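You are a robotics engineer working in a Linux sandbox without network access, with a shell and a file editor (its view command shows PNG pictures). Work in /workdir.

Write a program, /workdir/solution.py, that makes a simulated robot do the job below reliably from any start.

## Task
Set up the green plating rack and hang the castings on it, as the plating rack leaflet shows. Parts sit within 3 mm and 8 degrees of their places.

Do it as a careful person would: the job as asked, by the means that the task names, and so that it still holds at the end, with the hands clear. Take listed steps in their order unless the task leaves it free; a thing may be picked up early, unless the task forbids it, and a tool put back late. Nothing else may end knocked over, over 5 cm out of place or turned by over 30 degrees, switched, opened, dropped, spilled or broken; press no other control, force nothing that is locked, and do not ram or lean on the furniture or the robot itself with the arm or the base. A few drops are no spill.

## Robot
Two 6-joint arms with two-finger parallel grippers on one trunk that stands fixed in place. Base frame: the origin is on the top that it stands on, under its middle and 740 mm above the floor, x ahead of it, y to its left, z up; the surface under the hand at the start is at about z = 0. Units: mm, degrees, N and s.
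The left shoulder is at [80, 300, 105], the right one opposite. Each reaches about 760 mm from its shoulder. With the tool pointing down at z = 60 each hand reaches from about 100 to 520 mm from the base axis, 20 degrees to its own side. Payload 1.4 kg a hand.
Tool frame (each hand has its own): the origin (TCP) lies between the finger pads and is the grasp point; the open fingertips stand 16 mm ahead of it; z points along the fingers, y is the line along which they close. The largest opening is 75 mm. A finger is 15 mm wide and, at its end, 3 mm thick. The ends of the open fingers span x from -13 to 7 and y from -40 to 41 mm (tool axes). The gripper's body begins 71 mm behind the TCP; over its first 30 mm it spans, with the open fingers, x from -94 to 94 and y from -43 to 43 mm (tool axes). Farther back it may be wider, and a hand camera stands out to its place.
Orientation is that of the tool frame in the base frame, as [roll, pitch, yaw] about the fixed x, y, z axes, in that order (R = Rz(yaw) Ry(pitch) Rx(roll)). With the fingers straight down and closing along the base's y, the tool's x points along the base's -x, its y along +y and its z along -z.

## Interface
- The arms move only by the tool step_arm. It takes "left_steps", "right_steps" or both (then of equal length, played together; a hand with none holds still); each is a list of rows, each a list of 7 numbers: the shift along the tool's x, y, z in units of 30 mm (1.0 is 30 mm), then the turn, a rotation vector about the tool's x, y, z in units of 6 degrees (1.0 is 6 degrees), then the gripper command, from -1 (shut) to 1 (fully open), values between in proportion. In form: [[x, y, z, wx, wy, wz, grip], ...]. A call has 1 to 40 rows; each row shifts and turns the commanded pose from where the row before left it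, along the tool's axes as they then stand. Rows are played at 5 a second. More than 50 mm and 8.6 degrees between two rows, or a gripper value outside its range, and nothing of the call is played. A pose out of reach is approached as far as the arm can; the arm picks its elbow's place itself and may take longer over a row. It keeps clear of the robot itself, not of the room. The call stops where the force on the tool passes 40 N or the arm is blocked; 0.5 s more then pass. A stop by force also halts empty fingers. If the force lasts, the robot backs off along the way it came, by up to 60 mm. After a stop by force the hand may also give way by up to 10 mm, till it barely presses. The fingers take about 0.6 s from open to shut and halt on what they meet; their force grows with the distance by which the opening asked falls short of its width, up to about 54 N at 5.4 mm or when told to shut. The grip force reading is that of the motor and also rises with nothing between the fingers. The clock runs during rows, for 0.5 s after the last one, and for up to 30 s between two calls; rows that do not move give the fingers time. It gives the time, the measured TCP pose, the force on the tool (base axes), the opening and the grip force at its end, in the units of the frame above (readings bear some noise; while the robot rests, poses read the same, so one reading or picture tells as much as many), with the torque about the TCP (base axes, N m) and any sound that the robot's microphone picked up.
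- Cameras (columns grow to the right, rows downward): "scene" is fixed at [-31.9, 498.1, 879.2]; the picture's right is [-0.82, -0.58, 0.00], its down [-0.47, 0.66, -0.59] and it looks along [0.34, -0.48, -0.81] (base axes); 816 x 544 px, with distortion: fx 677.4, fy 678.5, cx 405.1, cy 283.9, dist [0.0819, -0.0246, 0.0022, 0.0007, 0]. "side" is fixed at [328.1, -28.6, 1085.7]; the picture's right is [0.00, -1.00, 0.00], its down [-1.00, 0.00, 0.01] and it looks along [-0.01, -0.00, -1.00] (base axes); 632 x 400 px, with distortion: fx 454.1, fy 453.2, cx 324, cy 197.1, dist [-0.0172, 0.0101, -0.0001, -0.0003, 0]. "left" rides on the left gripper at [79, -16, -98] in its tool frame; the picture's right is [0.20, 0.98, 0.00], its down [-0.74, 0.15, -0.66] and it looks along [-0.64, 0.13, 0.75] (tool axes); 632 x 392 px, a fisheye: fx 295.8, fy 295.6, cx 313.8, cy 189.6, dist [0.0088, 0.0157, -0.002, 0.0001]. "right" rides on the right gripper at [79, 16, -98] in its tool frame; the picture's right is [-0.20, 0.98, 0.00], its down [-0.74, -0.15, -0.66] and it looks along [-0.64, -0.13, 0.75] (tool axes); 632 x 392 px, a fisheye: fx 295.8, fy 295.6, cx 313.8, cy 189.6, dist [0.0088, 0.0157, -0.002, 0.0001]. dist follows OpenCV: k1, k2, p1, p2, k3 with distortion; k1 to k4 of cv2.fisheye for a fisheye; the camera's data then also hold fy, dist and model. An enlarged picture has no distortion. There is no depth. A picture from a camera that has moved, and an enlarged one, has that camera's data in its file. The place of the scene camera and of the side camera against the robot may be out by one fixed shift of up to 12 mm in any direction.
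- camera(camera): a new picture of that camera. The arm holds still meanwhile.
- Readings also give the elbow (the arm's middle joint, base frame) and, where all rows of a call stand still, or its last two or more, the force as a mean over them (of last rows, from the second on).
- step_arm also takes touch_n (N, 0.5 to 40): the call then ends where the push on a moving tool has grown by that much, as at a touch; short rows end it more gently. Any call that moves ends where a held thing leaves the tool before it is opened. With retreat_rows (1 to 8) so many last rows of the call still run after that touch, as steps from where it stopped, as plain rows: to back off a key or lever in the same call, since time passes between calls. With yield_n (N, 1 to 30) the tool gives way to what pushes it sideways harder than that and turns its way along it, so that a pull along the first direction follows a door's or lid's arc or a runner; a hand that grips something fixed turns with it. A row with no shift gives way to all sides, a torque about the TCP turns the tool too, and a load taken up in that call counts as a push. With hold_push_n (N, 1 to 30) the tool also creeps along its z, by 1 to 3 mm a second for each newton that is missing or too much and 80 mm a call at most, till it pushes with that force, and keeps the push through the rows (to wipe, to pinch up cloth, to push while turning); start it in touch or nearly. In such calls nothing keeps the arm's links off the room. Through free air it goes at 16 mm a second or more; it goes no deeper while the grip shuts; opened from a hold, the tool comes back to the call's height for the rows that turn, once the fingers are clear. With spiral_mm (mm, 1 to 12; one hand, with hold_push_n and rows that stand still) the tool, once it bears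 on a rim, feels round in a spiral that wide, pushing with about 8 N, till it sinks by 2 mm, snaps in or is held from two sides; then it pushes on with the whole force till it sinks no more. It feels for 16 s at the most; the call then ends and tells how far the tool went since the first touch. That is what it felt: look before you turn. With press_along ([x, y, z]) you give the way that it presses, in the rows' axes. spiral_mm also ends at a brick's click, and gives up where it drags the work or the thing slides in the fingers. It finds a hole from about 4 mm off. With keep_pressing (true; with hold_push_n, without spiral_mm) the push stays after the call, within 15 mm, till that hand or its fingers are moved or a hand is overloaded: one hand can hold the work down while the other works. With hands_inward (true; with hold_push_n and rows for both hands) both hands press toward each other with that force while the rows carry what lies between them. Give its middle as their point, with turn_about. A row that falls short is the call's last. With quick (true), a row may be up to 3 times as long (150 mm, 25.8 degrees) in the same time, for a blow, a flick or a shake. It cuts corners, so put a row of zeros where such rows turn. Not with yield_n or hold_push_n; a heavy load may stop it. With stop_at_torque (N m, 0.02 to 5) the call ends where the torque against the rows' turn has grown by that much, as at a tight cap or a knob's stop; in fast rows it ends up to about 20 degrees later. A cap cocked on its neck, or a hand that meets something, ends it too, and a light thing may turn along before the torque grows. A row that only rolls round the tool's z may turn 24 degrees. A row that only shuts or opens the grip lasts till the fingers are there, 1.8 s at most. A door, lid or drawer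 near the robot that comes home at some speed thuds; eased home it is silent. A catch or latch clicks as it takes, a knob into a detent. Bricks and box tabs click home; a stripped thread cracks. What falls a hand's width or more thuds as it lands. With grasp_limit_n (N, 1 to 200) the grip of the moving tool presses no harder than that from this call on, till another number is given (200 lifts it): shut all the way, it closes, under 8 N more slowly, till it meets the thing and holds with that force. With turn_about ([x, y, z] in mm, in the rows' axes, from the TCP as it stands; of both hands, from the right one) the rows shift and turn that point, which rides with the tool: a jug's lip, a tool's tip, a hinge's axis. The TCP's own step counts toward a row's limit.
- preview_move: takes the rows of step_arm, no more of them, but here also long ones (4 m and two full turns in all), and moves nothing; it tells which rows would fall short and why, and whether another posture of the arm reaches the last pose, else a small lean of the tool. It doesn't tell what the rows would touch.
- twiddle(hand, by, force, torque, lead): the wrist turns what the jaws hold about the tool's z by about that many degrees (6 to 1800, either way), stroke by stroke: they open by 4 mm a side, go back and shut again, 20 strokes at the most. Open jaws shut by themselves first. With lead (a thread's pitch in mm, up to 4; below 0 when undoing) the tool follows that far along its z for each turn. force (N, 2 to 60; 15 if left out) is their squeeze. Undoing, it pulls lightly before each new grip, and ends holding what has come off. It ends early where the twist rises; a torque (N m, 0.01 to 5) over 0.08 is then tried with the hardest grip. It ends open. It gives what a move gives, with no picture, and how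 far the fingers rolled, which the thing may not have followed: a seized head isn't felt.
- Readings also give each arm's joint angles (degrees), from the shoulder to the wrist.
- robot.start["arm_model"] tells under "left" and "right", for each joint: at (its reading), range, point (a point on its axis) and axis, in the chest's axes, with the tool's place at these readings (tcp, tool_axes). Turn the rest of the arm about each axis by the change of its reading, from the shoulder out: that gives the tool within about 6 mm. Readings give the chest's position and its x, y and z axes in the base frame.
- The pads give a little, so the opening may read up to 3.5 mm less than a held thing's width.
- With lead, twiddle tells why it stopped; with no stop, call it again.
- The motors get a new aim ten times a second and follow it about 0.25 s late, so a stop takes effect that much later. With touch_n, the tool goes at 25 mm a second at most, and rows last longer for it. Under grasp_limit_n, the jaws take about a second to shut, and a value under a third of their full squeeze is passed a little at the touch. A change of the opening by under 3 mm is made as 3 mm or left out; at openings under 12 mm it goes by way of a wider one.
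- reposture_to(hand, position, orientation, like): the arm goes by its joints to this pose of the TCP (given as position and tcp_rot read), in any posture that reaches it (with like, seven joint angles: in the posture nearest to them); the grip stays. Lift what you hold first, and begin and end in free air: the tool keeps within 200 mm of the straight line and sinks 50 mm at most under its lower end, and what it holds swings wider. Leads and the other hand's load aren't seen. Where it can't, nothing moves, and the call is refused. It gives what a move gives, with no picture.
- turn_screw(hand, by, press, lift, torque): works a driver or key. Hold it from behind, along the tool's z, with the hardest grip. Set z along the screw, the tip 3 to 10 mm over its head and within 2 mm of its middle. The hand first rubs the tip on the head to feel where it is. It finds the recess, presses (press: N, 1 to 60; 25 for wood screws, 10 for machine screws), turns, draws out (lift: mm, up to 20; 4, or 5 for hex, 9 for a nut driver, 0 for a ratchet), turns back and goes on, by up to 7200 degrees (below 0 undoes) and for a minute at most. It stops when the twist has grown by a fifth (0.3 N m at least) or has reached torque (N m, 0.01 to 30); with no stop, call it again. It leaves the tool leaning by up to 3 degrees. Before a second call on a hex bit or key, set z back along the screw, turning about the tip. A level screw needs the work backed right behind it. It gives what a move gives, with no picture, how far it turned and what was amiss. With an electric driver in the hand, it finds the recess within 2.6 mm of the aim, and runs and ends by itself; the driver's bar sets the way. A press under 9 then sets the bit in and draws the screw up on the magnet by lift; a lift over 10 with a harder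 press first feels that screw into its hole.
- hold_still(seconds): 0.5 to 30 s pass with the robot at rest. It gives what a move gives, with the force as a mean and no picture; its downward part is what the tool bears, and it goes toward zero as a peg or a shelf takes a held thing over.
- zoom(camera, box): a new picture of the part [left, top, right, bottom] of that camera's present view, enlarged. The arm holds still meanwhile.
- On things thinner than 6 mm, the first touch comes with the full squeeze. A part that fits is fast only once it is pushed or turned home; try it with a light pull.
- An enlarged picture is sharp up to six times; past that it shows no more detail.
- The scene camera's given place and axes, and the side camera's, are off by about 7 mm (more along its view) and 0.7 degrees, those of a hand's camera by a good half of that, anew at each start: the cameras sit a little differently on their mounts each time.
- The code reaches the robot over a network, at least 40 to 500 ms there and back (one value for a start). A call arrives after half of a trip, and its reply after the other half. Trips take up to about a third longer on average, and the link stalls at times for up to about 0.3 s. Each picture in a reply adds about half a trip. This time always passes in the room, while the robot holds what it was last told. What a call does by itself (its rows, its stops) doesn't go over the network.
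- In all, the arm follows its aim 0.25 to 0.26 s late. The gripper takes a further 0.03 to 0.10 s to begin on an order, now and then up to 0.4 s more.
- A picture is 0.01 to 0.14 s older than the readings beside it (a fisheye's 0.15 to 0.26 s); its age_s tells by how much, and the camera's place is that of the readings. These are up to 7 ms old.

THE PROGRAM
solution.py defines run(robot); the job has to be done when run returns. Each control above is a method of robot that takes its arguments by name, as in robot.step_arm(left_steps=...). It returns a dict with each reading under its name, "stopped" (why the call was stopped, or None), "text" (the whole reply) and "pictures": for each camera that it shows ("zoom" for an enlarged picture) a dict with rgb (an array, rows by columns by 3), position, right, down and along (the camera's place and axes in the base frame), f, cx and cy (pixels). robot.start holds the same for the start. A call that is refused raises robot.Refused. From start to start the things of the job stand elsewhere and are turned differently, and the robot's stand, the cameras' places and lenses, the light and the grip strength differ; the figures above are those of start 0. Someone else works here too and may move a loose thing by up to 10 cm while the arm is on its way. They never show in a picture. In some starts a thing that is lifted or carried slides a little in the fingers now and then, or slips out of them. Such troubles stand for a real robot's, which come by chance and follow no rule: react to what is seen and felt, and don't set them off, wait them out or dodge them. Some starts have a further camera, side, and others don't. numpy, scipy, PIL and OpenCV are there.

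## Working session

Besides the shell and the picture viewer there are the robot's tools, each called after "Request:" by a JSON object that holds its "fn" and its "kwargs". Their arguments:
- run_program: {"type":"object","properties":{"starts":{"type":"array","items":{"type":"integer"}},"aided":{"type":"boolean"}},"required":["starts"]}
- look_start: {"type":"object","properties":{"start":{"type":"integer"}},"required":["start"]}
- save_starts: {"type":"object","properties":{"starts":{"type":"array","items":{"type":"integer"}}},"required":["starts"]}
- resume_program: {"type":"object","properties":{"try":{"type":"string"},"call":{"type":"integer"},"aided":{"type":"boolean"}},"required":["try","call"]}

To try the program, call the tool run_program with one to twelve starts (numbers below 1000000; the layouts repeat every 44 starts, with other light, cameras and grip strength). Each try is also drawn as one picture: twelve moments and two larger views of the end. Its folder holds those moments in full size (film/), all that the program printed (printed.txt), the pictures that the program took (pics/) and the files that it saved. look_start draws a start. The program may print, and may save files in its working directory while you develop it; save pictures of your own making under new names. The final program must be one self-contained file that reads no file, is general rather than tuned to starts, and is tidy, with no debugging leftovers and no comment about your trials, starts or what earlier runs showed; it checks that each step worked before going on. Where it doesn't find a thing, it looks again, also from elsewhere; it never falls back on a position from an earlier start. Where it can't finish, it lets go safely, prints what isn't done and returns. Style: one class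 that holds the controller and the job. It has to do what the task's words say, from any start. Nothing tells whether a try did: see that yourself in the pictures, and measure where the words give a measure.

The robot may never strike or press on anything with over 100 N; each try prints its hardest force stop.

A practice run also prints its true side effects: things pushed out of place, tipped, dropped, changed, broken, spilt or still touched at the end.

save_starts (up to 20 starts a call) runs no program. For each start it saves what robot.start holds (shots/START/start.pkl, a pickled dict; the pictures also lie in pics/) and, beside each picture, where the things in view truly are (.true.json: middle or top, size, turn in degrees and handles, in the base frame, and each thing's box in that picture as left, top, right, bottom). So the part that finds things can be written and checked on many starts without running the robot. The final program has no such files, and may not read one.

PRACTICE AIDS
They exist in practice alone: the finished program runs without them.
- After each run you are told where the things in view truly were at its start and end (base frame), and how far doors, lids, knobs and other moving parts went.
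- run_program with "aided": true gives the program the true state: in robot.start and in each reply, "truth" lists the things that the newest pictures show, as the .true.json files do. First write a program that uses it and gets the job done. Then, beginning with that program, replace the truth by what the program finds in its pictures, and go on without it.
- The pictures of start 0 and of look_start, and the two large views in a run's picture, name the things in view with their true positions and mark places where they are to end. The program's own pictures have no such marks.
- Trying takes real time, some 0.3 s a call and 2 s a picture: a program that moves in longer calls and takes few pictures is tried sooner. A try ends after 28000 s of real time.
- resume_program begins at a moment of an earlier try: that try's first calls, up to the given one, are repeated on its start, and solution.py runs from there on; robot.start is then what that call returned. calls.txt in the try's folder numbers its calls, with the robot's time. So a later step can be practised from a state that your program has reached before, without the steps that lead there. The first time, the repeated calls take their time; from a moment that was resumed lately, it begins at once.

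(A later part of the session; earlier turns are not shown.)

View /workdir/m.png

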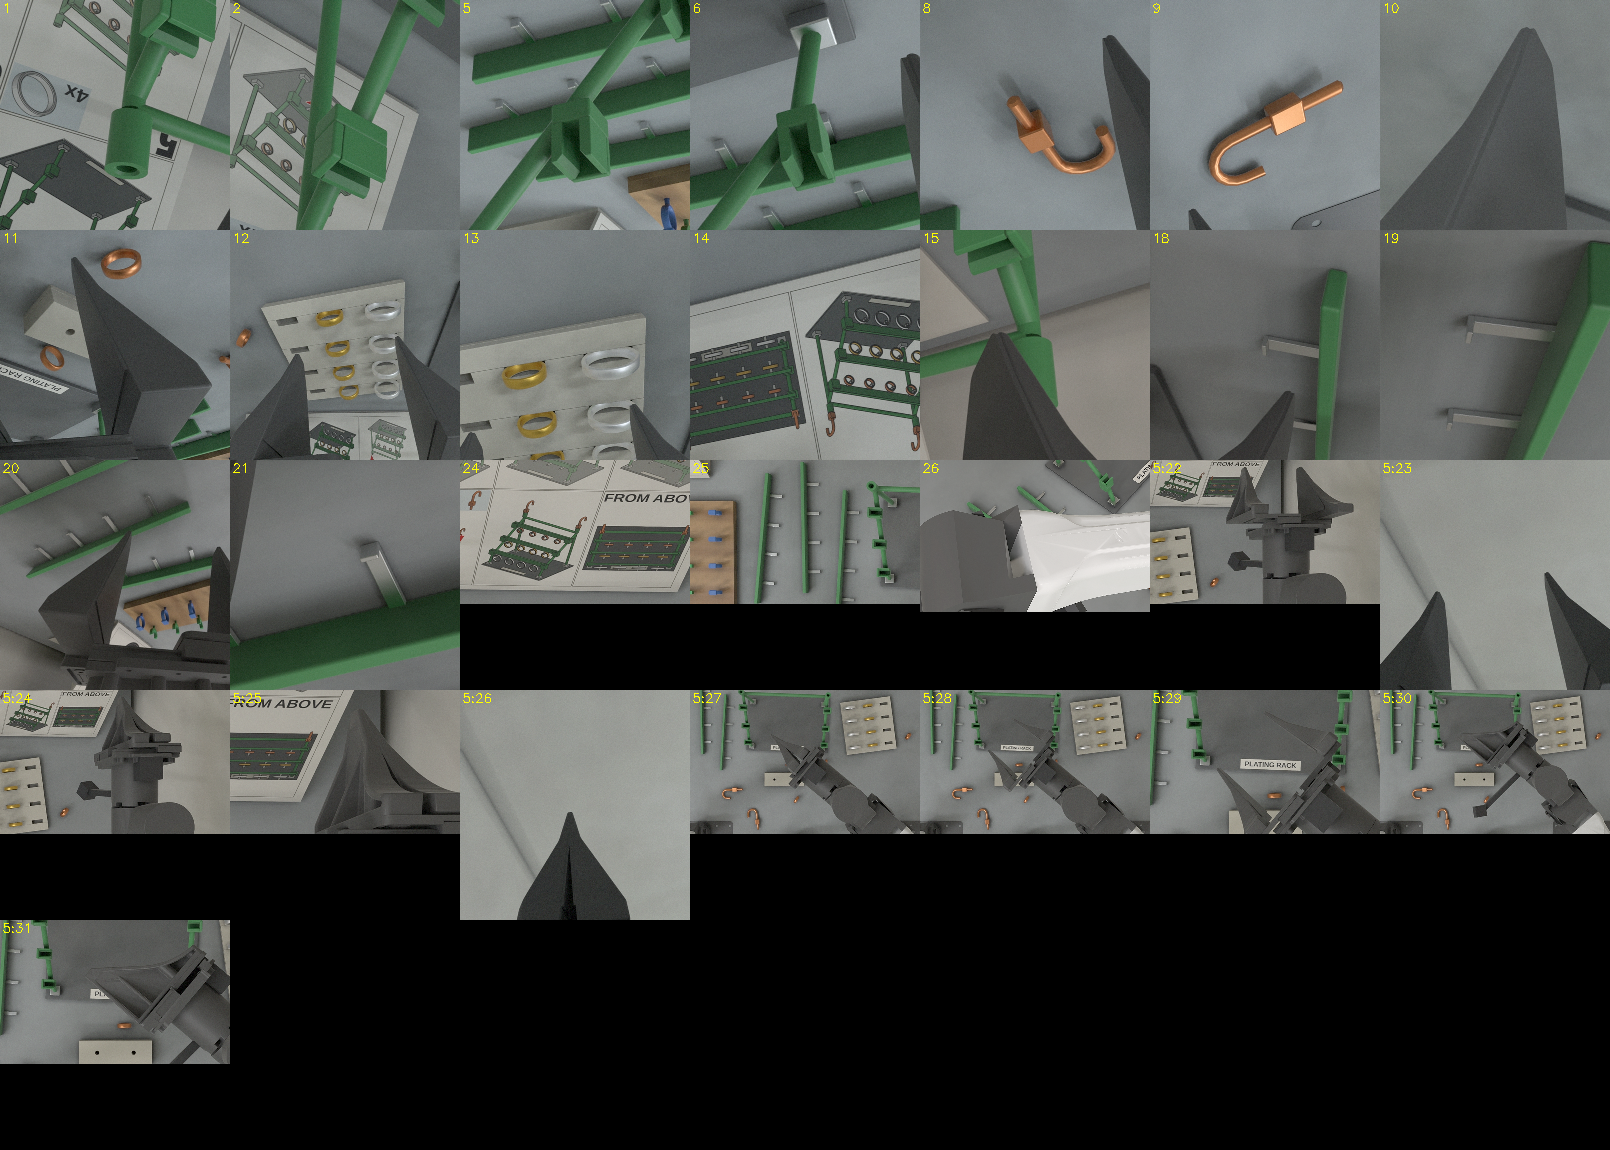

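```bash
cd /workdir && cat >> dv.py <<'E'
def rpyT(p,r): T=frame(*p);T[:3,:3]=Rotation.from_euler('xyz',r,degrees=True).as_matrix();return T
def undist(p,f=None,size=None,c=None):
    K=np.array([[p['f'],0,p['cx']],[0,p['fy'],p['cy']],[0,0,1]]);f=f or p['f'];size=size or p['rgb'].shape[1::-1];c=c or (p['cx'],p['cy'])
    N=np.array([[f,0,c[0]],[0,f,c[1]],[0,0,1.]]);D=np.array(p['dist'],float)
    m=(cv2.fisheye if len(D)==4 else cv2).initUndistortRectifyMap(K,D,np.eye(3),N,size,cv2.CV_32FC1)
    return dict(p,rgb=cv2.remap(p['rgb'],*m,cv2.INTER_CUBIC),f=f,cx=c[0],cy=c[1])
def bundle(build,P,sig,obs,iters=4,reach=4):
    """obs: Bag(v,T,T0,cov); shape parameters refined by comparing outlines"""
    from scipy.spatial import cKDTree
    P=np.array(P,float);P0=P.copy()
    for it in range(iters):
        S=build(P);Ss=[build(P+.3*e) for e in np.eye(len(P))];H=np.diag(1/np.square(sig));g=H@(P0-P);sc=[]
        for o in obs:
            r=fit(o.v,S,o.T0,o.cov,o.v.hidden,start=o.T,reaches=(7,5,4,3));o.T=r.pose;sc.append(r.score)
            X,u,m=outline(o.v,S,o.T,o.v.hidden);d,ok=nearest_edges(o.v,S.colour,u,m,reach);X,u,m,d=X[ok],u[ok],m[ok],d[ok]
            A=[]
            for s in Ss:
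                _,u2,m2=outline(o.v,s,o.T,o.v.hidden);k=cKDTree(np.c_[u2,5*m2]).query(np.c_[u,5*m])[1];A.append(np.clip(((u2[k]-u)*m2[k]).sum(1),-3,3)/.3)
            A=np.array(A).T;B=sensitivity(o.v,o.T,X,m);w=1/(1+(d/1.5)**2)/2;Pi=inv(o.cov)
            Hb=inv(B.T@(B*w[:,None])+Pi);C=A.T@(B*w[:,None]);H+=A.T@(A*w[:,None])-C@Hb@C.T;g+=A.T@(w*d)-C@Hb@(B.T@(w*d)-Pi@twist(inv(o.T0)@o.T))
        P+=np.linalg.solve(H,g)*.8;print(it,round(np.mean(sc),3),P)
    return P
E
cat > x.py <<'E'
from dv import *
Z=[15.3,6,-8,-22,-36]
def build(P):
    c=np.c_[Z,P.reshape(-1,4)]
    s=union([convex([[x,w*(37.5+y),k[0]] for k in pr for x in k[1:3] for y in k[3:]],1.5,.7) for w in(-1,1) for pr in zip(c,c[1:])]+[Bag(edges=np.zeros((0,13)),hulls=list(finger_hulls(75)[[2,3,6,7]]),boxes=[])],'dark')
    s.edges=s.edges[s.edges[:,2]>-33];return s
P=np.array([[np.interp(-z,-FINGER[:,0],FINGER[:,k])+d for k,d in zip(range(1,5),(.7,-.7,.7,-.7))] for z in Z]).ravel();S=build(P)
obs=[];Ms={'left':[],'right':[]}
for s in range(32):
    st=pickle.load(open(f'shots/{s}/start.pkl','rb'))
    for h in Ms:
        v=mkview(undist(st['pictures'][h],450,(640,400),(320,120)));M=inv(rpyT(st[h+'_position'],st[h+'_tcp_rot']))@v.pose;Ms[h].append(twist(M));v.pose=M
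        cov=spread([2.5]*3+[.3]*3,M);r=fit(v,S,np.eye(4),cov,v.hidden);obs.append(Bag(v=v,T=r.pose,T0=np.eye(4),cov=cov,sc=r.score,h=h,s=s))
for h in Ms: print(np.mean(Ms[h],0),np.std(Ms[h],0))
print(np.array([o.sc for o in obs]))
obs=[o for o in obs if o.sc>.35];P=bundle(build,P,[1.5,.7,.5,1.5]*5,obs,6,5);print(P.reshape(-1,4))
for h in Ms: E=np.array([twist(inv(o.v.pose)@o.T@o.v.pose) for o in obs if o.h==h]);print(E.mean(0),E.std(0),abs(E).max(0))
for o in obs[:6]: o.v.hidden=paint(o.v,finger_hulls(75),o.T)
show([over(o.v,[(build(P),o.T)],520,crop=False,hidden=o.v.hidden*(k>2)) for k,o in enumerate(obs[:6])],3)
E
time python3 x.py
```

```text
[ 77.62 -16.14 -97.69 -34.36 -27.95  74.72] [0.69 0.18 0.8  0.06 0.07 0.05]
[ 77.95  15.62 -98.01 -29.5  -36.22  96.83] [0.3  0.14 0.35 0.06 0.06 0.05]
[0.45 0.47 0.46 0.5  0.3  0.43 0.47 0.4  0.48 0.38 0.42 0.4  0.4  0.52 0.45 0.44 0.51 0.42 0.47 0.43 0.49 0.48 0.51 0.49 0.47 0.4  0.46 0.42 0.47 0.36 0.48 0.42 0.28 0.48 0.46 0.49 0.42 0.5  0.47
 0.41 0.47 0.44 0.48 0.53 0.45 0.46 0.42 0.48 0.47 0.5  0.49 0.42 0.51 0.48 0.47 0.48 0.47 0.48 0.44 0.49 0.48 0.47 0.47 0.32]
0 0.461 [ -3.42   6.53   0.55   2.01 -12.44   6.43   0.62   4.04 -24.29   6.2    0.86   6.8  -38.58   6.23   1.12  12.37 -53.15   6.07   0.32  18.41]
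1 0.641 [ -3.64   6.27   0.61   2.06 -12.4    6.24   0.59   3.98 -24.33   5.81   0.96   6.62 -37.06   6.12   1.56  11.7  -53.41   5.72   0.06  18.08]
2 0.71 [ -3.77   6.02   0.78   2.24 -12.34   6.18   0.67   4.01 -24.29   5.75   1.1    6.54 -36.63   6.26   1.87  11.26 -50.97   5.91   0.92  17.64]
3 0.734 [ -4.23   5.55   1.04   2.49 -12.24   5.89   0.8    4.15 -24.4    5.37   1.27   6.72 -36.85   6.15   2.15  11.09 -50.51   5.81   2.5   17.47]
4 0.778 [ -4.57   5.2    1.28   2.73 -12.09   5.72   0.92   4.28 -24.38   5.15   1.42   6.86 -36.93   6.14   2.33  10.92 -51.02   5.81   3.35  17.31]
5 0.795 [ -4.7    4.96   1.51   2.95 -11.9    5.68   1.04   4.36 -24.2    5.06   1.54   6.96 -36.74   6.29   2.44  10.68 -50.57   5.89   3.54  17.17]
[[ -4.7    4.96   1.51   2.95]
 [-11.9    5.68   1.04   4.36]
 [-24.2    5.06   1.54   6.96]
 [-36.74   6.29   2.44  10.68]
 [-50.57   5.89   3.54  17.17]]
[ 0.08 -0.02  2.13  0.06 -0.04  0.14] [1.85 2.07 4.89 0.15 0.13 0.2 ] [ 4.42  5.21 15.44  0.29  0.43  0.48]
[-1.19  0.61  2.76  0.04  0.04 -0.08] [1.97 2.3  3.92 0.13 0.11 0.2 ] [ 5.01  6.24 12.01  0.4   0.23  0.46]
real	0m7.679s
user	0m7.569s
sys	0m0.424s
```

View /workdir/m.png

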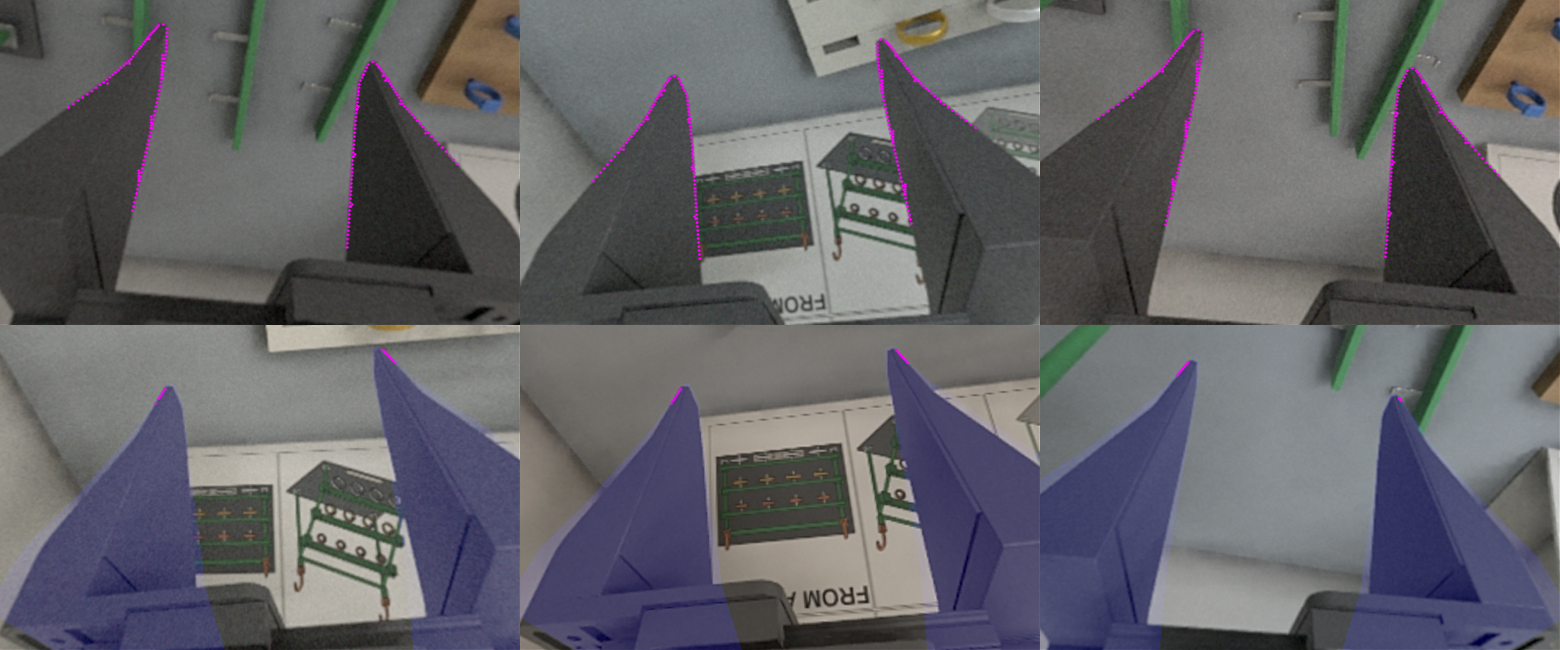

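```bash
cd /workdir && sed -i 's/P=bundle(build,P,\[1.5,.7,.5,1.5\]\*5,obs,6,5)/P[:4]=-3.5,5.8,.7,2.3;P=bundle(build,P,[1.5,.01,.01,.02]+[1.5,.1,.5,1.5]*4,obs,10,5)/; s/spread(\[2.5\]\*3+\[.3\]\*3,M)/spread([2,2,4]+[.3]*3,M)/' x.py && python3 x.py | tail -8
cat > x2.py <<'E'
from dv import *
L=pickle.load(open('runs/006_start0/log.pkl','rb'))
a=L[13]['pic']['rgb'][290:470,90:520,::-1];b=L[11]['pic']['rgb'][35:150,260:405,::-1];c=L[19]['pic']['rgb'][190:330,190:600,::-1]
f=lambda a,k:cv2.resize((255*(a/255.)**.7).astype(np.uint8),None,fx=k,fy=k,interpolation=cv2.INTER_CUBIC)
show([f(a,3),np.hstack([f(b,3)[:280],f(c,2)])],1)
E
python3 x2.py
```

```text
9 0.798 [ -2.93   5.79   0.76   2.29 -11.8    6.27   0.63   3.79 -22.59   6.2    0.81   6.01 -34.78   6.97   1.63  10.1  -50.17   6.83   3.18  16.39]
[[ -2.93   5.79   0.76   2.29]
 [-11.8    6.27   0.63   3.79]
 [-22.59   6.2    0.81   6.01]
 [-34.78   6.97   1.63  10.1 ]
 [-50.17   6.83   3.18  16.39]]
[-0.22  0.52  0.76  0.06 -0.02  0.2 ] [1.72 2.02 4.25 0.15 0.13 0.18] [ 4.39  5.55 10.33  0.31  0.42  0.53]
[-0.79  1.09  2.06  0.01  0.01 -0.12] [2.01 2.2  4.23 0.14 0.15 0.19] [ 4.47  5.6  12.22  0.41  0.51  0.49]
```

View /workdir/m.png

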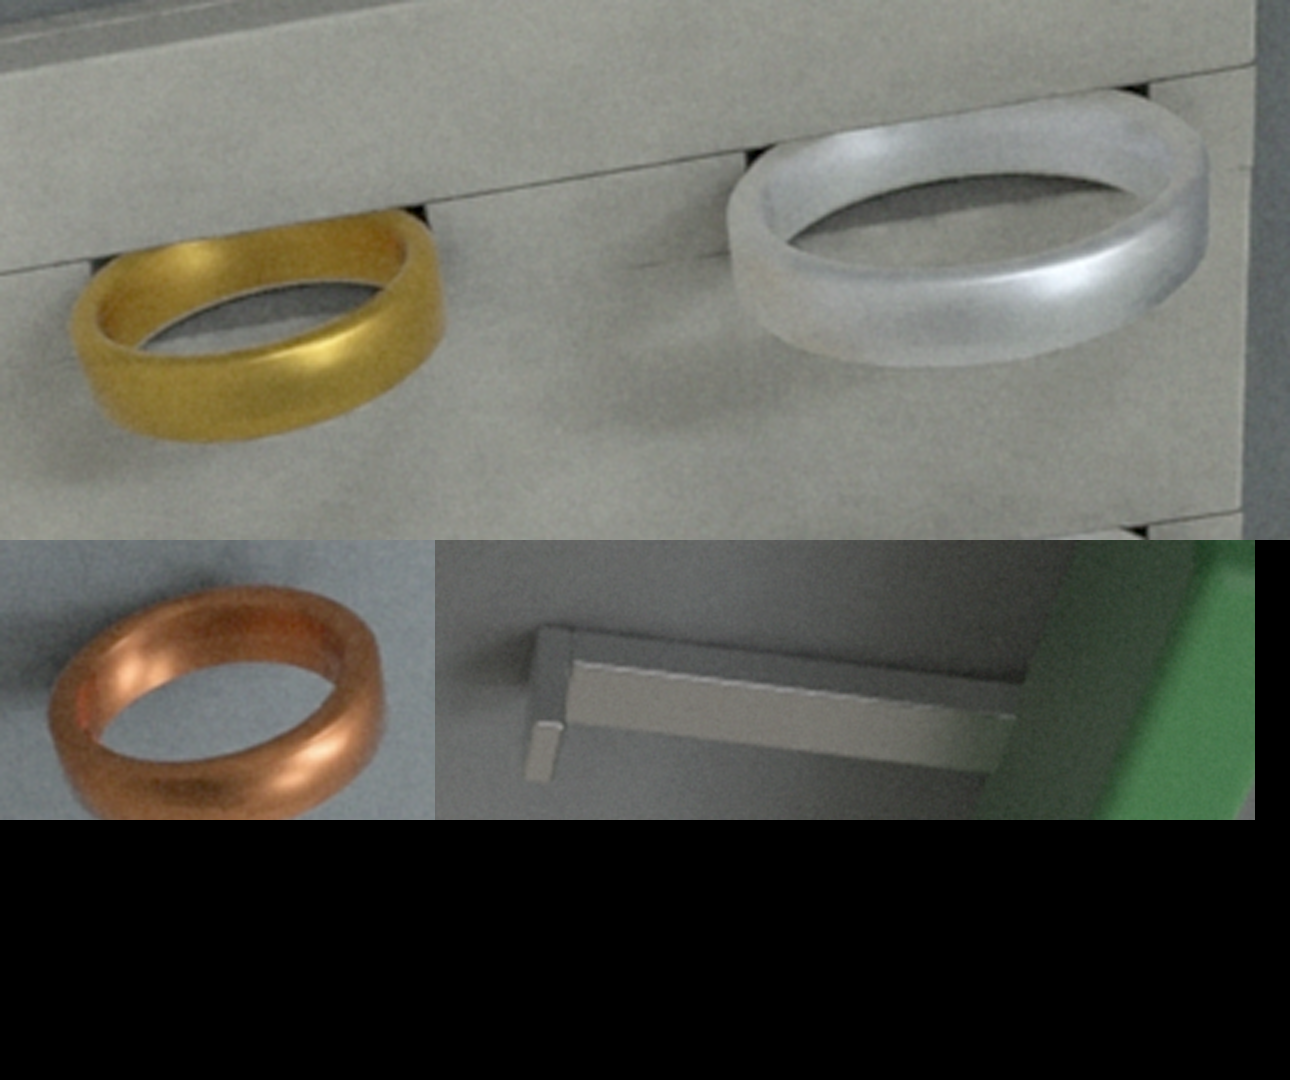

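```bash
cd /workdir && python3 - <<'E'
import re
s=open('src/p1.py').read()
a=s.index('def bar_shape');b=s.index('def casting_shape')
s=s[:a]+'''def bar_shape(colour):
    """Origin in its middle, y along it, prongs toward -x; with the edges of its green body or of its bare prongs."""
    body = [brick([-3, -115.5, -9], [3, 115.5, 9], 2)]
    prongs = [brick([-25, y - 2.5, -9], [end, y + 2.5, top], 1.5, .2)
              for y in PRONGS for end, top in ((-3, -7), (-23.4, -3.5))]
    for piece in prongs if colour == 'green' else body:
        piece.edges = piece.edges[:0]
    shape = union(body + prongs, colour)
    shape.balls = np.vstack([shape.balls, [[x, y, -6.5, 2.5] for x in (-22.5, -13) for y in PRONGS]])
    return shape


'''+s[b:]
s=s.replace("'bar': bar_shape(), 'hook'","'bar': bar_shape('green'), 'prongs': bar_shape('silver'), 'hook'")
a=s.index("# A finger's cross");b=s.index('def hand_balls')
s=s[:a]+'''# A finger's cross-sections in the tool frame, less their rounding: z, from x, to x, inner and outer face.
FINGER = np.array([[15.3, -2.9, 5.8, .76, 2.3], [6, -11.8, 6.3, .65, 3.8], [-8, -22.6, 6.2, .8, 6],
                   [-22, -34.8, 7, 1.6, 10.1], [-36, -50.2, 6.8, 3.2, 16.4], [-52, -94, 7.3, 3.2, 26],
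                   [-66, -94, 7.3, 3.2, 27]])
FINGER_ROUNDING = .7


def hand_shape(opening):
    """The hand as its own camera sees it, with the edges of the fingers' ends."""
    pieces = [convex([[x, way * (opening / 2 + y), cut[0]] for cut in pair for x in cut[1:3] for y in cut[3:]],
                     1.5, FINGER_ROUNDING) for way in (-1, 1) for pair in zip(FINGER, FINGER[1:])]
    shape = union(pieces + [brick([-94, -66, -88], [9, 66, -58])], 'dark')
    shape.edges = shape.edges[shape.edges[:, 2] > -33]
    return shape


'''+s[b:]
s=s.replace("for z in (16, 12, 7, 1, -6, -15, -25, -36, -44, -52, -64):","for z in (15.3, 11.5, 7, 1, -6, -15, -25, -36, -44, -52, -64):").replace("margin = .5 + .07 * (16 - z)","margin = FINGER_ROUNDING + .075 * (20 - z)")
s=s.replace('''def box_distance''','''def link_balls(frames):
    """Balls that cover an arm from its foot to its wrist."""
    at = frames[:, :3, 3]
    spine = [at[0] * [1, 1, .4], at[1], at[2], apply(frames[2], [-60, 0, 50]), at[3], at[4]]
    return np.array([[*(a + (b - a) * k), 50] for a, b in zip(spine, spine[1:])
                     for k in np.linspace(0, 1, 2 + int(norm(b - a) / 45))])


def box_distance''')
open('src/p1.py','w').write(s)
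s=open('src/p2.py').read()
s=s.replace("""        else:
            value = np.log(red + green + blue + 90) * (-1 if colour == 'dark' else 1)
""","""        elif colour == 'silver':
            value = np.log(red + green + blue + 90) + 2 * (blue - red) / (red + blue + 100)
        else:
            value = np.log(red + green + blue + 90) * (-1 if colour == 'dark' else 1)
""")
s=s.replace("""    if len(points) < 12:
        return pose
""","""    if len(points) < 12:
        return 0., pose
""").replace("    return pose @ frame(*cov @ moves.T","    return score.max(), pose @ frame(*cov @ moves.T").replace("slide(view, shape, guess, cov, hidden) if","slide(view, shape, guess, cov, hidden)[1] if")
s=s.replace("'silver': .025","'silver': .018")
s+='''
def best_fit(view, shape, guesses, sigmas, hidden):
    """The best fit from several guesses, each uncertain by `sigmas` in upright axes."""
    starts = []
    for guess in guesses:
        cov = spread(sigmas, inv(guess) @ frame(*guess[:3, 3]))
        starts.append((*slide(view, shape, guess, cov, hidden), guess, cov))
    starts.sort(key=lambda start: -start[0])
    fits = [fit(view, shape, guess, cov, hidden, start=pose) for _, pose, guess, cov in starts[:4]]
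    return max(fits, key=lambda found: found.score * found.count / (found.count + 30))


def support(view, shape, pose, hidden):
    """How strongly the picture shows a shape's outline just where it is."""
    _, at, normals = outline(view, shape, pose, hidden)
    if len(at) < 8:
        return 0.
    near = at[:, None] + np.arange(-1.5, 1.6)[:, None] * normals[:, None]
    return np.clip(edge_response(view, shape.colour, near, normals).max(1), 0, 2).mean()


def rack_guesses(view, hidden):
    """Level poses at which the rack's frame covers the most green."""
    green = cv2.resize(((tint(view, 'green') > .12) & (hidden == 0)).astype(np.uint8), None, fx=.5, fy=.5)
    blur = 4 * view.f / norm(view.pose[:3, 3] - [350, 0, 100])
    nearness = np.pad(np.exp(-np.square(cv2.distanceTransform(1 - green, cv2.DIST_L2, 3) / blur)), 1)
    places = np.mgrid[150:600:9., -500:500:9., 0:1].reshape(3, -1).T
    to_camera, guesses = inv(view.pose), []
    for yaw in range(0, 360, 6):
        points = apply(to_camera @ frame(rz=yaw), SHAPES['frame'].balls[::7, :3])
        at = pixels(view, points + (places @ to_camera[:3, :3].T)[:, None]) / 2 + 1.5
        at = np.clip(at, 0, np.subtract(nearness.shape[::-1], 1)).astype(int)
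        score = nearness[at[..., 1], at[..., 0]].mean(1)
        guesses.append((score.max(), frame(*places[score.argmax()], rz=yaw)))
    return [pose for _, pose in sorted(guesses, key=lambda guess: -guess[0])[:4]]


def blobs(view, mask, height):
    """The patches of a mask as they would lie at that height: middle, heading, length, width and mean colour."""
    count, labels, stats, _ = cv2.connectedComponentsWithStats(
        cv2.morphologyEx(mask.astype(np.uint8), cv2.MORPH_CLOSE, np.ones((3, 3), np.uint8)))
    for label in range(1, count):
        if stats[label, cv2.CC_STAT_AREA] < 20:
            continue
        rows, columns = np.nonzero(labels == label)
        rays = np.c_[np.c_[columns, rows] - view.centre, np.full(len(rows), view.f)] @ view.pose[:3, :3].T
        if (unit(rays)[:, 2] > -.3).any():
            continue
        spots = view.pose[:2, 3] + rays[:, :2] * (height - view.pose[2, 3]) / rays[:, 2:]
        middle, sides, angle = cv2.minAreaRect(spots.astype(np.float32))
        yield Bag(middle=np.r_[middle, height], heading=angle + 90 * (sides[1] > sides[0]), length=max(sides),
                  width=min(sides), rgb=view.rgb[rows, columns].mean(0))

'''
open('src/p2.py','w').write(s)
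E
cat > src/p3.py <<'E'

# ---------------------------------------------------------------- the job's parts, seats and grasps

def seats():
    """The leaflet's steps in order: each part's kind and its pose in the rack's frame."""
    bars = [frame(x, 0, top - POCKET_DEPTH + 9) for x, top in POCKETS]
    steps = [('bar', pose) for pose in bars]
    for (kind, radius), bar in zip(RADIUS.items(), bars[::-1]):
        steps += [(kind, bar @ frame(-13.5, y, -7 - np.sqrt((radius - WALL) ** 2 - 2.5 ** 2))) for y in PRONGS[::-1]]
    steps += [('hook', frame(POST_X, y, POST_TOP + 6.9)) for y in (POST_Y, -POST_Y)]
    return [Bag(kind=kind, pose=pose, thing=None) for kind, pose in steps]


def resting(kind):
    """The ways in which a part lies on a level top, the usual one first."""
    if kind in RADIUS:
        return [frame(z=RADIUS[kind]), frame(z=3.5, ry=90)]
    if kind == 'hook':
        return [frame(z=6, rx=94), frame(z=6, rx=-94)]
    return [frame(z=9), frame(z=3, ry=90), frame(z=8, ry=-50)]


def grasps(kind):
    """The tool's poses in a part's frame, with the width between the fingers and how little each is liked."""
    def grasp(at, tilt, pad_x, pad_z, width, cost):
        return Bag(pose=at @ frame(ry=180 - tilt) @ frame(-pad_x, 0, -pad_z), width=width, cost=cost)

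    if kind in RADIUS:
        deep = (1, 12) if kind == 'medium hoop' else (.5, 11)
        ways = [(tilt, *deep) for tilt in (39, 33, 46, 56, 25, 12, 0, -15)] + [(70, -1.5, 14.2), (80, -.5, 14), (90, 1, 13.7)]
        return [grasp(np.eye(4), *way, 2 * RADIUS[kind], abs(way[0] - 39) / 10) for way in ways]
    if kind == 'bar':
        return [grasp(frame(0, end * along, 0, rz=-90 * end), tilt, 1, 12, 6, abs(tilt - 14) / 15 + (60 - along) / 10)
                for along in (60, 45) for tilt in (14, 24, 4, 34, -10) for end in (1, -1)]
    return [grasp(frame(rx=90 * face) @ frame(rz=90 * face * end), tilt, 1, 13, 11.8, abs(tilt + 20) / 15)
            for tilt in (-20, -10, 0, 15) for face in (1, -1) for end in (1, -1)]


def likenesses(kind):
    """The turns that leave a part as it is."""
    if kind not in RADIUS:
        return np.eye(4)[None]
    return np.array([frame(rz=flip) @ frame(rx=roll) for flip in (0, 180) for roll in range(0, 360, 9)])


PARTS = ['bar', *RADIUS, 'hook']
GRASPS = {kind: grasps(kind) for kind in PARTS}
LIKENESSES = {kind: likenesses(kind) for kind in PARTS}
TRAY_SLOTS = [(kind, frame(x, y, 5 + RADIUS[kind])) for kind, y in (('medium hoop', -6), ('large hoop', 50))
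              for x in (-60, -20, 20, 60)]

PARKED = np.array([0., -25, 112, 78, 0, 0])
MAST = np.array([[0, 0, z, 48 if z < 60 else 32] for z in range(0, 760, 30)], float)
# An arm's errors: joint offsets, sag and play, then the tool's pose and the foot's place.
ARM_SIGMAS = np.r_[[2.] * 6, [.15] * 6, [.12] * 6, [1.5] * 3, [.4] * 3, [3.] * 3]
ARM_GUESS = np.r_[[0.] * 12, [-.14, -.04, -.04, -.12, -.14, -.18], [0.] * 9]
LEAST_STEP = np.array([.12, .35, .25, .15, .15, .15])  # friction lets no joint move by less
MAP_LOW, MAP_HIGH, MAP_CELL = np.array([-40, -800]), np.array([800, 800]), 4


class Setback(Exception):
    """A step did not work out; the job looks again and goes on."""


class PlatingRackJob:
    def __init__(self, robot):
        self.robot = robot
        self.lenses = dict(robot.start['pictures'])
        self.fixed = {name: self.given_pose(lens) for name, lens in self.lenses.items() if name in ('scene', 'side')}
        size = len(ARM_GUESS)
        self.arms = [self.new_arm('left', 1, slice(0, size)), self.new_arm('right', -1, slice(size, 2 * size))]
        self.read(robot.start)
        self.errors = np.r_[ARM_GUESS, ARM_GUESS, 0, 0, 0]  # those of both arms, then the rack's x, y and heading
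        self.errors_cov = np.diag(np.square(np.r_[ARM_SIGMAS, ARM_SIGMAS, 15, 15, 2]))
        self.seats = seats()
        self.rack = Bag(kind='frame', pose=np.eye(4), seat=None)
        self.things = []
        self.overviews = []
        self.clutter_depth = np.full((MAP_HIGH - MAP_LOW) // MAP_CELL, -200., np.float32)
        self.clutter_tall = np.zeros(self.clutter_depth.shape, bool)

    @staticmethod
    def given_pose(lens):
        pose = frame(*lens['position'])
        pose[:3, :3] = Rotation.from_matrix(np.array([lens['right'], lens['down'], lens['along']]).T).as_matrix()
        return pose

    def new_arm(self, name, side, part):
        start = self.robot.start
        tool = frame(*start[name + '_position'])
        tool[:3, :3] = Rotation.from_euler('xyz', start[name + '_tcp_rot'], degrees=True).as_matrix()
        q = angles_for(side, tool)
        lag = np.c_[[.42, .6, .7, .75, .75, .7], [0, .06, .06, .15, .15, 0], np.zeros((6, 2))]
        return Bag(name=name, side=side, part=part, q=q, aim=q.copy(), play=np.zeros(6), grip=75., opening=75.,
                   mount=inv(tool) @ self.given_pose(self.lenses[name]), mount_cov=spread([2.2, 2.2, 4.5, .2, .2, .3]),
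                   trim=np.eye(4), lag=lag, lag_cov=np.tile(np.diag(np.square([.2, .04, .15, .05])), (6, 1, 1)),
                   held=None, hold=None, in_step=False)

    # ------------------------------------------------------------ moving an arm

    def read(self, reply):
        for arm in self.arms:
            told = np.array(reply[arm.name + '_joint angles'])[[0, 1, 3, 4, 5, 6]]
            q = (told - [0, 0, 0, 0, 90, 0]) * [-arm.side, 1, 1, 1, -arm.side, -arm.side]
            frames = chain(arm.side, q)
            rows = jacobian(frames, frames[-1, :3, 3])[:3]
            q += rows.T @ np.linalg.solve(rows @ rows.T + np.eye(3), reply[arm.name + '_position'] - frames[-1, :3, 3])
            arm.play = np.clip(arm.play + np.where(abs(q - arm.q) > .08, q - arm.q, 0) / .18, -1, 1)
            arm.q, arm.opening = q, reply[arm.name + '_gripper_width']

    def tool_pose(self, arm, q=None, errors=None):
        """Where the tool truly is, now or at the joint readings q."""
        q, play = (arm.q, arm.play) if q is None else (q, 0)
        own = (self.errors if errors is None else errors)[arm.part]
        true = q + own[:6] + own[6:12] * gravity(chain(arm.side, q)) + own[12:18] * play
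        return frame(*own[24:]) @ chain(arm.side, true)[-1] @ frame(*own[18:24]) @ arm.trim

    def solve(self, arm, pose):
        """The joint readings at which the tool truly has this pose."""
        q = ideal = angles_for(arm.side, pose)
        for _ in range(3):
            if leeway(q) > -10:
                q = q + ideal - angles_for(arm.side, self.tool_pose(arm, q))
        return q

    @staticmethod
    def lag_terms(arm, q, way):
        load = gravity(chain(arm.side, q))
        return np.c_[way, way * abs(load), np.ones(6), load]

    def lag(self, arm, q, way):
        """How far each joint comes to rest behind its command."""
        return (self.lag_terms(arm, q, way) * arm.lag).sum(1)

    def learn_lag(self, arm, moved):
        terms = self.lag_terms(arm, arm.q, np.sign(moved))
        for joint in np.nonzero(abs(moved) > .6)[0]:
            cov, row = arm.lag_cov[joint], terms[joint]
            cov += np.diag(np.square([.01, .002, .03, .003]))
            gain = cov @ row / (row @ cov @ row + .12 ** 2)
            arm.lag[joint] += gain * np.clip(arm.aim[joint] - arm.q[joint] - row @ arm.lag[joint], -.6, .6)
            cov -= np.outer(gain, row @ cov)

    def play_rows(self, arm, aims, **options):
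        poses = [chain(arm.side, q)[-1] for q in [arm.aim] + aims]
        rows = [[*map(float, twist(inv(a) @ b) / [30, 30, 30, 6, 6, 6]), arm.grip / 37.5 - 1]
                for a, b in zip(poses, poses[1:])]
        for first in range(0, len(rows), 40):
            reply = self.robot.step_arm(**{arm.name + '_steps': rows[first:first + 40]}, **options)
            self.read(reply)
            arm.aim = aims[first:first + 40][-1]
            if reply['stopped'] or 'short' in reply['text']:
                arm.aim, arm.in_step = arm.q.copy(), False
                raise Setback(f"the {arm.name} arm stopped: {reply['stopped'] or 'a row fell short'}")

    def drive(self, arm, path, pace=30., free=True):
        """Moves smoothly through these joint readings, by up to `pace` mm a row, aiming ahead by the joints' lag."""
        aims, lengths, q, moved = [arm.aim], [0.], arm.q, np.zeros(6)
        for target in path:
            moving, way = abs(target - q) > .6 * LEAST_STEP, np.sign(target - q)
            slack = np.maximum(0, way * (q + .7 * self.lag(arm, q, way) - aims[-1]))
            aims.append(aims[-1] + moving * way * slack)
            aims.append(np.clip(np.where(moving, target + self.lag(arm, target, way), aims[-1]), LOWEST, HIGHEST))
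            moved, q = np.where(moving, target - q, moved), np.where(moving, target, q)
        for a, b in zip(aims, aims[1:]):
            poses = [chain(arm.side, q)[-1] for q in np.linspace(a, b, 7)]
            steps = np.array([twist(inv(c) @ d) for c, d in zip(poses, poses[1:])]) * [1, 1, 1, 5, 5, 5]
            lengths.append(lengths[-1] + 6 * norm(steps.reshape(-1, 3), axis=1).max() + 1e-6)
        times = np.linspace(0, 1, 4 + int(1.5 * lengths[-1] / pace))[1:]
        along = lengths[-1] * np.r_[times ** 2 * (3 - 2 * times), 1]
        self.play_rows(arm, list(np.array([np.interp(along, lengths, column) for column in np.transpose(aims)]).T))
        if free:
            self.learn_lag(arm, moved)

    def glide(self, arm, poses, pace=8., free=True):
        """Moves the tool through these poses in straight lines."""
        here, path = self.tool_pose(arm), []
        for pose in poses:
            change = twist(inv(here) @ pose)
            shares = np.linspace(0, 1, 2 + int(max(norm(change[:3]) / 30, norm(change[3:]) / 6)))[1:]
            path += [self.solve(arm, here @ frame(*share * change)) for share in shares]
            here = pose
        if leeway(np.array(path)).min() < -1:
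            raise Setback(f'out of reach of the {arm.name} arm')
        self.drive(arm, path, pace, free)

    def settle(self, arm, target, about, tolerance, tries=5):
        """Nudges the fewest joints until the tool is at `target`, within a tolerance that holds in the frame `about`."""
        rider, tolerance = inv(target) @ about, np.array(tolerance, float)
        for _ in range(tries):
            here = self.tool_pose(arm) @ rider
            miss = twist(inv(here) @ about) / tolerance
            if abs(miss).max() < 1:
                return
            rows = np.kron(np.eye(2), here[:3, :3].T) @ jacobian(chain(arm.side, arm.q), here[:3, 3]) / tolerance[:, None]
            choices = [(miss @ miss, np.zeros(6))]
            for used in list(itertools.product((False, True), repeat=6))[1:]:
                step = np.linalg.lstsq(rows * used, miss, rcond=None)[0] * used
                step = np.sign(step) * np.maximum(abs(step), LEAST_STEP)
                choices.append((np.sum((miss - rows @ step) ** 2) + np.sum((rows * used * LEAST_STEP / 2.5) ** 2), step))
            step = min(choices, key=lambda choice: choice[0])[1]
            if not step.any():
                return
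            step = step - self.errors[arm.part][12:18] * (np.sign(step) - arm.play) * (step != 0)
            self.drive(arm, [arm.q + step], 5., free=False)

    def set_grip(self, arm, opening):
        arm.grip = float(np.clip(opening, 0, 75))
        self.play_rows(arm, [arm.aim] * 3)

    def get_in_step(self, arm):
        """Gives the arm a command that is known exactly, since rows only count from the last one."""
        if not arm.in_step:
            aim = np.clip(arm.q, LOWEST + 2, HIGHEST - 2)
            pose = chain(arm.side, aim)[-1]
            turned = Rotation.from_matrix(pose[:3, :3]).as_euler('xyz', degrees=True)
            self.read(self.robot.reposture_to(hand=arm.name, position=pose[:3, 3].tolist(), orientation=turned.tolist()))
            arm.aim, arm.in_step = aim, True

    # ------------------------------------------------------------ keeping clear

    def body_balls(self, arm, q, tool, opening):
        hand = hand_balls(arm.side, round(opening))
        return np.vstack([np.c_[apply(tool, hand[:, :3]), hand[:, 3]], link_balls(chain(arm.side, q))[10:]])

    def robot_balls(self, arms):
        """Coarse balls that cover the mast and these arms as they stand."""
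        balls = [MAST]
        for arm in arms:
            hand = [[-44, y, z] for y in (-30, 30) for z in (-120, -70)] + [[-10, y, -20] for y in (-25, 25)]
            balls += [link_balls(chain(arm.side, arm.q)),
                      np.c_[apply(self.tool_pose(arm), hand + [[30, 0, -115], [80, 0, -108]]), [55] * 4 + [38] * 4]]
        return np.vstack(balls)

    def clutter_gap(self, balls, cautious):
        """The distance to things that are not the job's.  They are taken to slope, or to be sheer if `cautious`."""
        cell = tuple(np.clip((balls[:, :2] - MAP_LOW) / MAP_CELL + .5, 0, np.subtract(self.clutter_depth.shape, 1))
                     .astype(int).T)
        depth, tall = self.clutter_depth[cell], self.clutter_tall[cell]
        above = np.where(tall, balls[:, 2] - 330 if cautious else (balls[:, 2] - 12 - 1.45 * depth) / 1.76, np.inf)
        return (np.maximum(-depth, np.minimum(above, balls[:, 2] - 22)) - balls[:, 3]).min()

    def gap(self, balls, others, ignored=(), enough=10., cautious=False):
        """The least distance from these balls to the table, the things on it and the balls `others`."""
        gap = min(enough, (balls[:, 2] - balls[:, 3]).min(), self.clutter_gap(balls, cautious))
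        low, high = (balls[:, :3] - balls[:, 3:]).min(0), (balls[:, :3] + balls[:, 3:]).max(0)
        others = others[box_distance(others[:, :3] - (low + high) / 2, (high - low) / 2) < others[:, 3] + gap]
        if len(others):
            gap = min(gap, (cdist(balls[:, :3], others[:, :3]) - balls[:, 3:] - others[:, 3]).min())
        for thing in self.things:
            shape = SHAPES[thing.kind]
            middle, size = apply(thing.pose, shape.middle), abs(thing.pose[:3, :3]) @ shape.half + 25
            if (middle + size > low).all() and (middle - size < high).all() and all(thing is not x for x in ignored):
                gap = gap_to(shape, thing.pose, balls, gap)
        return gap

    def gap_at(self, arm, q, others, cautious):
        tool = self.tool_pose(arm, q)
        balls = self.body_balls(arm, q, tool, max(arm.grip, arm.opening))
        if arm.held:
            load = SHAPES[arm.held.kind].balls
            balls = np.vstack([balls, np.c_[apply(tool @ arm.hold, load[:, :3]), load[:, 3]]])
        return self.gap(balls, others, [arm.held], 16., cautious)

    def route(self, arm, goal, cautious):
        """Joint readings that lead to the goal clear of everything, or None."""
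        others = self.robot_balls([other for other in self.arms if other is not arm])
        ends = [arm.q, goal]
        end_gaps = [self.gap_at(arm, q, others, cautious) for q in ends]
        reach = np.array([7., 7, 6, 4, 4, 2.5])  # mm for a degree of each joint
        rng = np.random.default_rng(len(self.things))
        nodes = ends + [q + [0, -lift, fold, 0, 0, 0] for q in ends for lift in (7, 15, 28) for fold in (-10, 0, 18)]
        nodes += [np.r_[q[0], PARKED[1:4] + [0, -raised, 0], q[4:] * roll] for q in ends for raised in (0, 25) for roll in (0, 1)]
        nodes += [arm.q + (goal - arm.q) * share + rng.normal([0, -15, -5, 0, 0, 0], [12, 14, 18, 15, 12, 15])
                  for share in np.linspace(0, 1, 40)]
        nodes = np.array(ends + [q for q in nodes[2:] if leeway(q) > 3 and q[1] > PARKED[1] - 8
                                 and self.gap_at(arm, q, others, cautious) > 15])
        lengths = cdist(nodes * reach, nodes * reach) + 25
        cleared = set()

        def is_clear(a, b):
            for q in rng.permutation(np.linspace(nodes[a], nodes[b], 2 + int(lengths[a, b] / 18))[1:-1]):
                needed = min(13, *(gap - 2 + norm((q - end) * reach) / 8 for gap, end in zip(end_gaps, ends)))
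                if self.gap_at(arm, q, others, cautious) < needed:
                    lengths[a, b] = lengths[b, a] = np.inf
                    return False
            cleared.add((a, b))
            return True

        for _ in range(250):
            following, path = dijkstra(lengths, indices=1, return_predecessors=True)[1], [0]
            if following[0] < 0:
                break
            while path[-1] != 1:
                path.append(following[path[-1]])
            if all(leg in cleared or is_clear(*leg) for leg in zip(path, path[1:])):
                return list(nodes[path[1:]])
        return None

    def travel(self, arm, goal, grip=None):
        if leeway(goal) < 0:
            raise Setback(f'out of reach of the {arm.name} arm')
        self.get_in_step(arm)
        arm.grip = arm.grip if grip is None else float(grip)
        path = self.route(arm, goal, True) or self.route(arm, goal, False)
        if not path:
            raise Setback(f'no clear way for the {arm.name} arm')
        self.drive(arm, path, 24. if arm.held else 36.)

    def park(self, arm, swing=None):
        """Folds an arm up, facing as near to `swing` as there is room; by default away from the rack."""
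        others = self.robot_balls([other for other in self.arms if other is not arm])
        if swing is None:
            toward = self.rack.pose[:2, 3] - np.multiply(JOINTS[0][0][:2], [1, arm.side])
            swing = np.degrees(np.arctan2(toward[1], toward[0])) + 42 * arm.side
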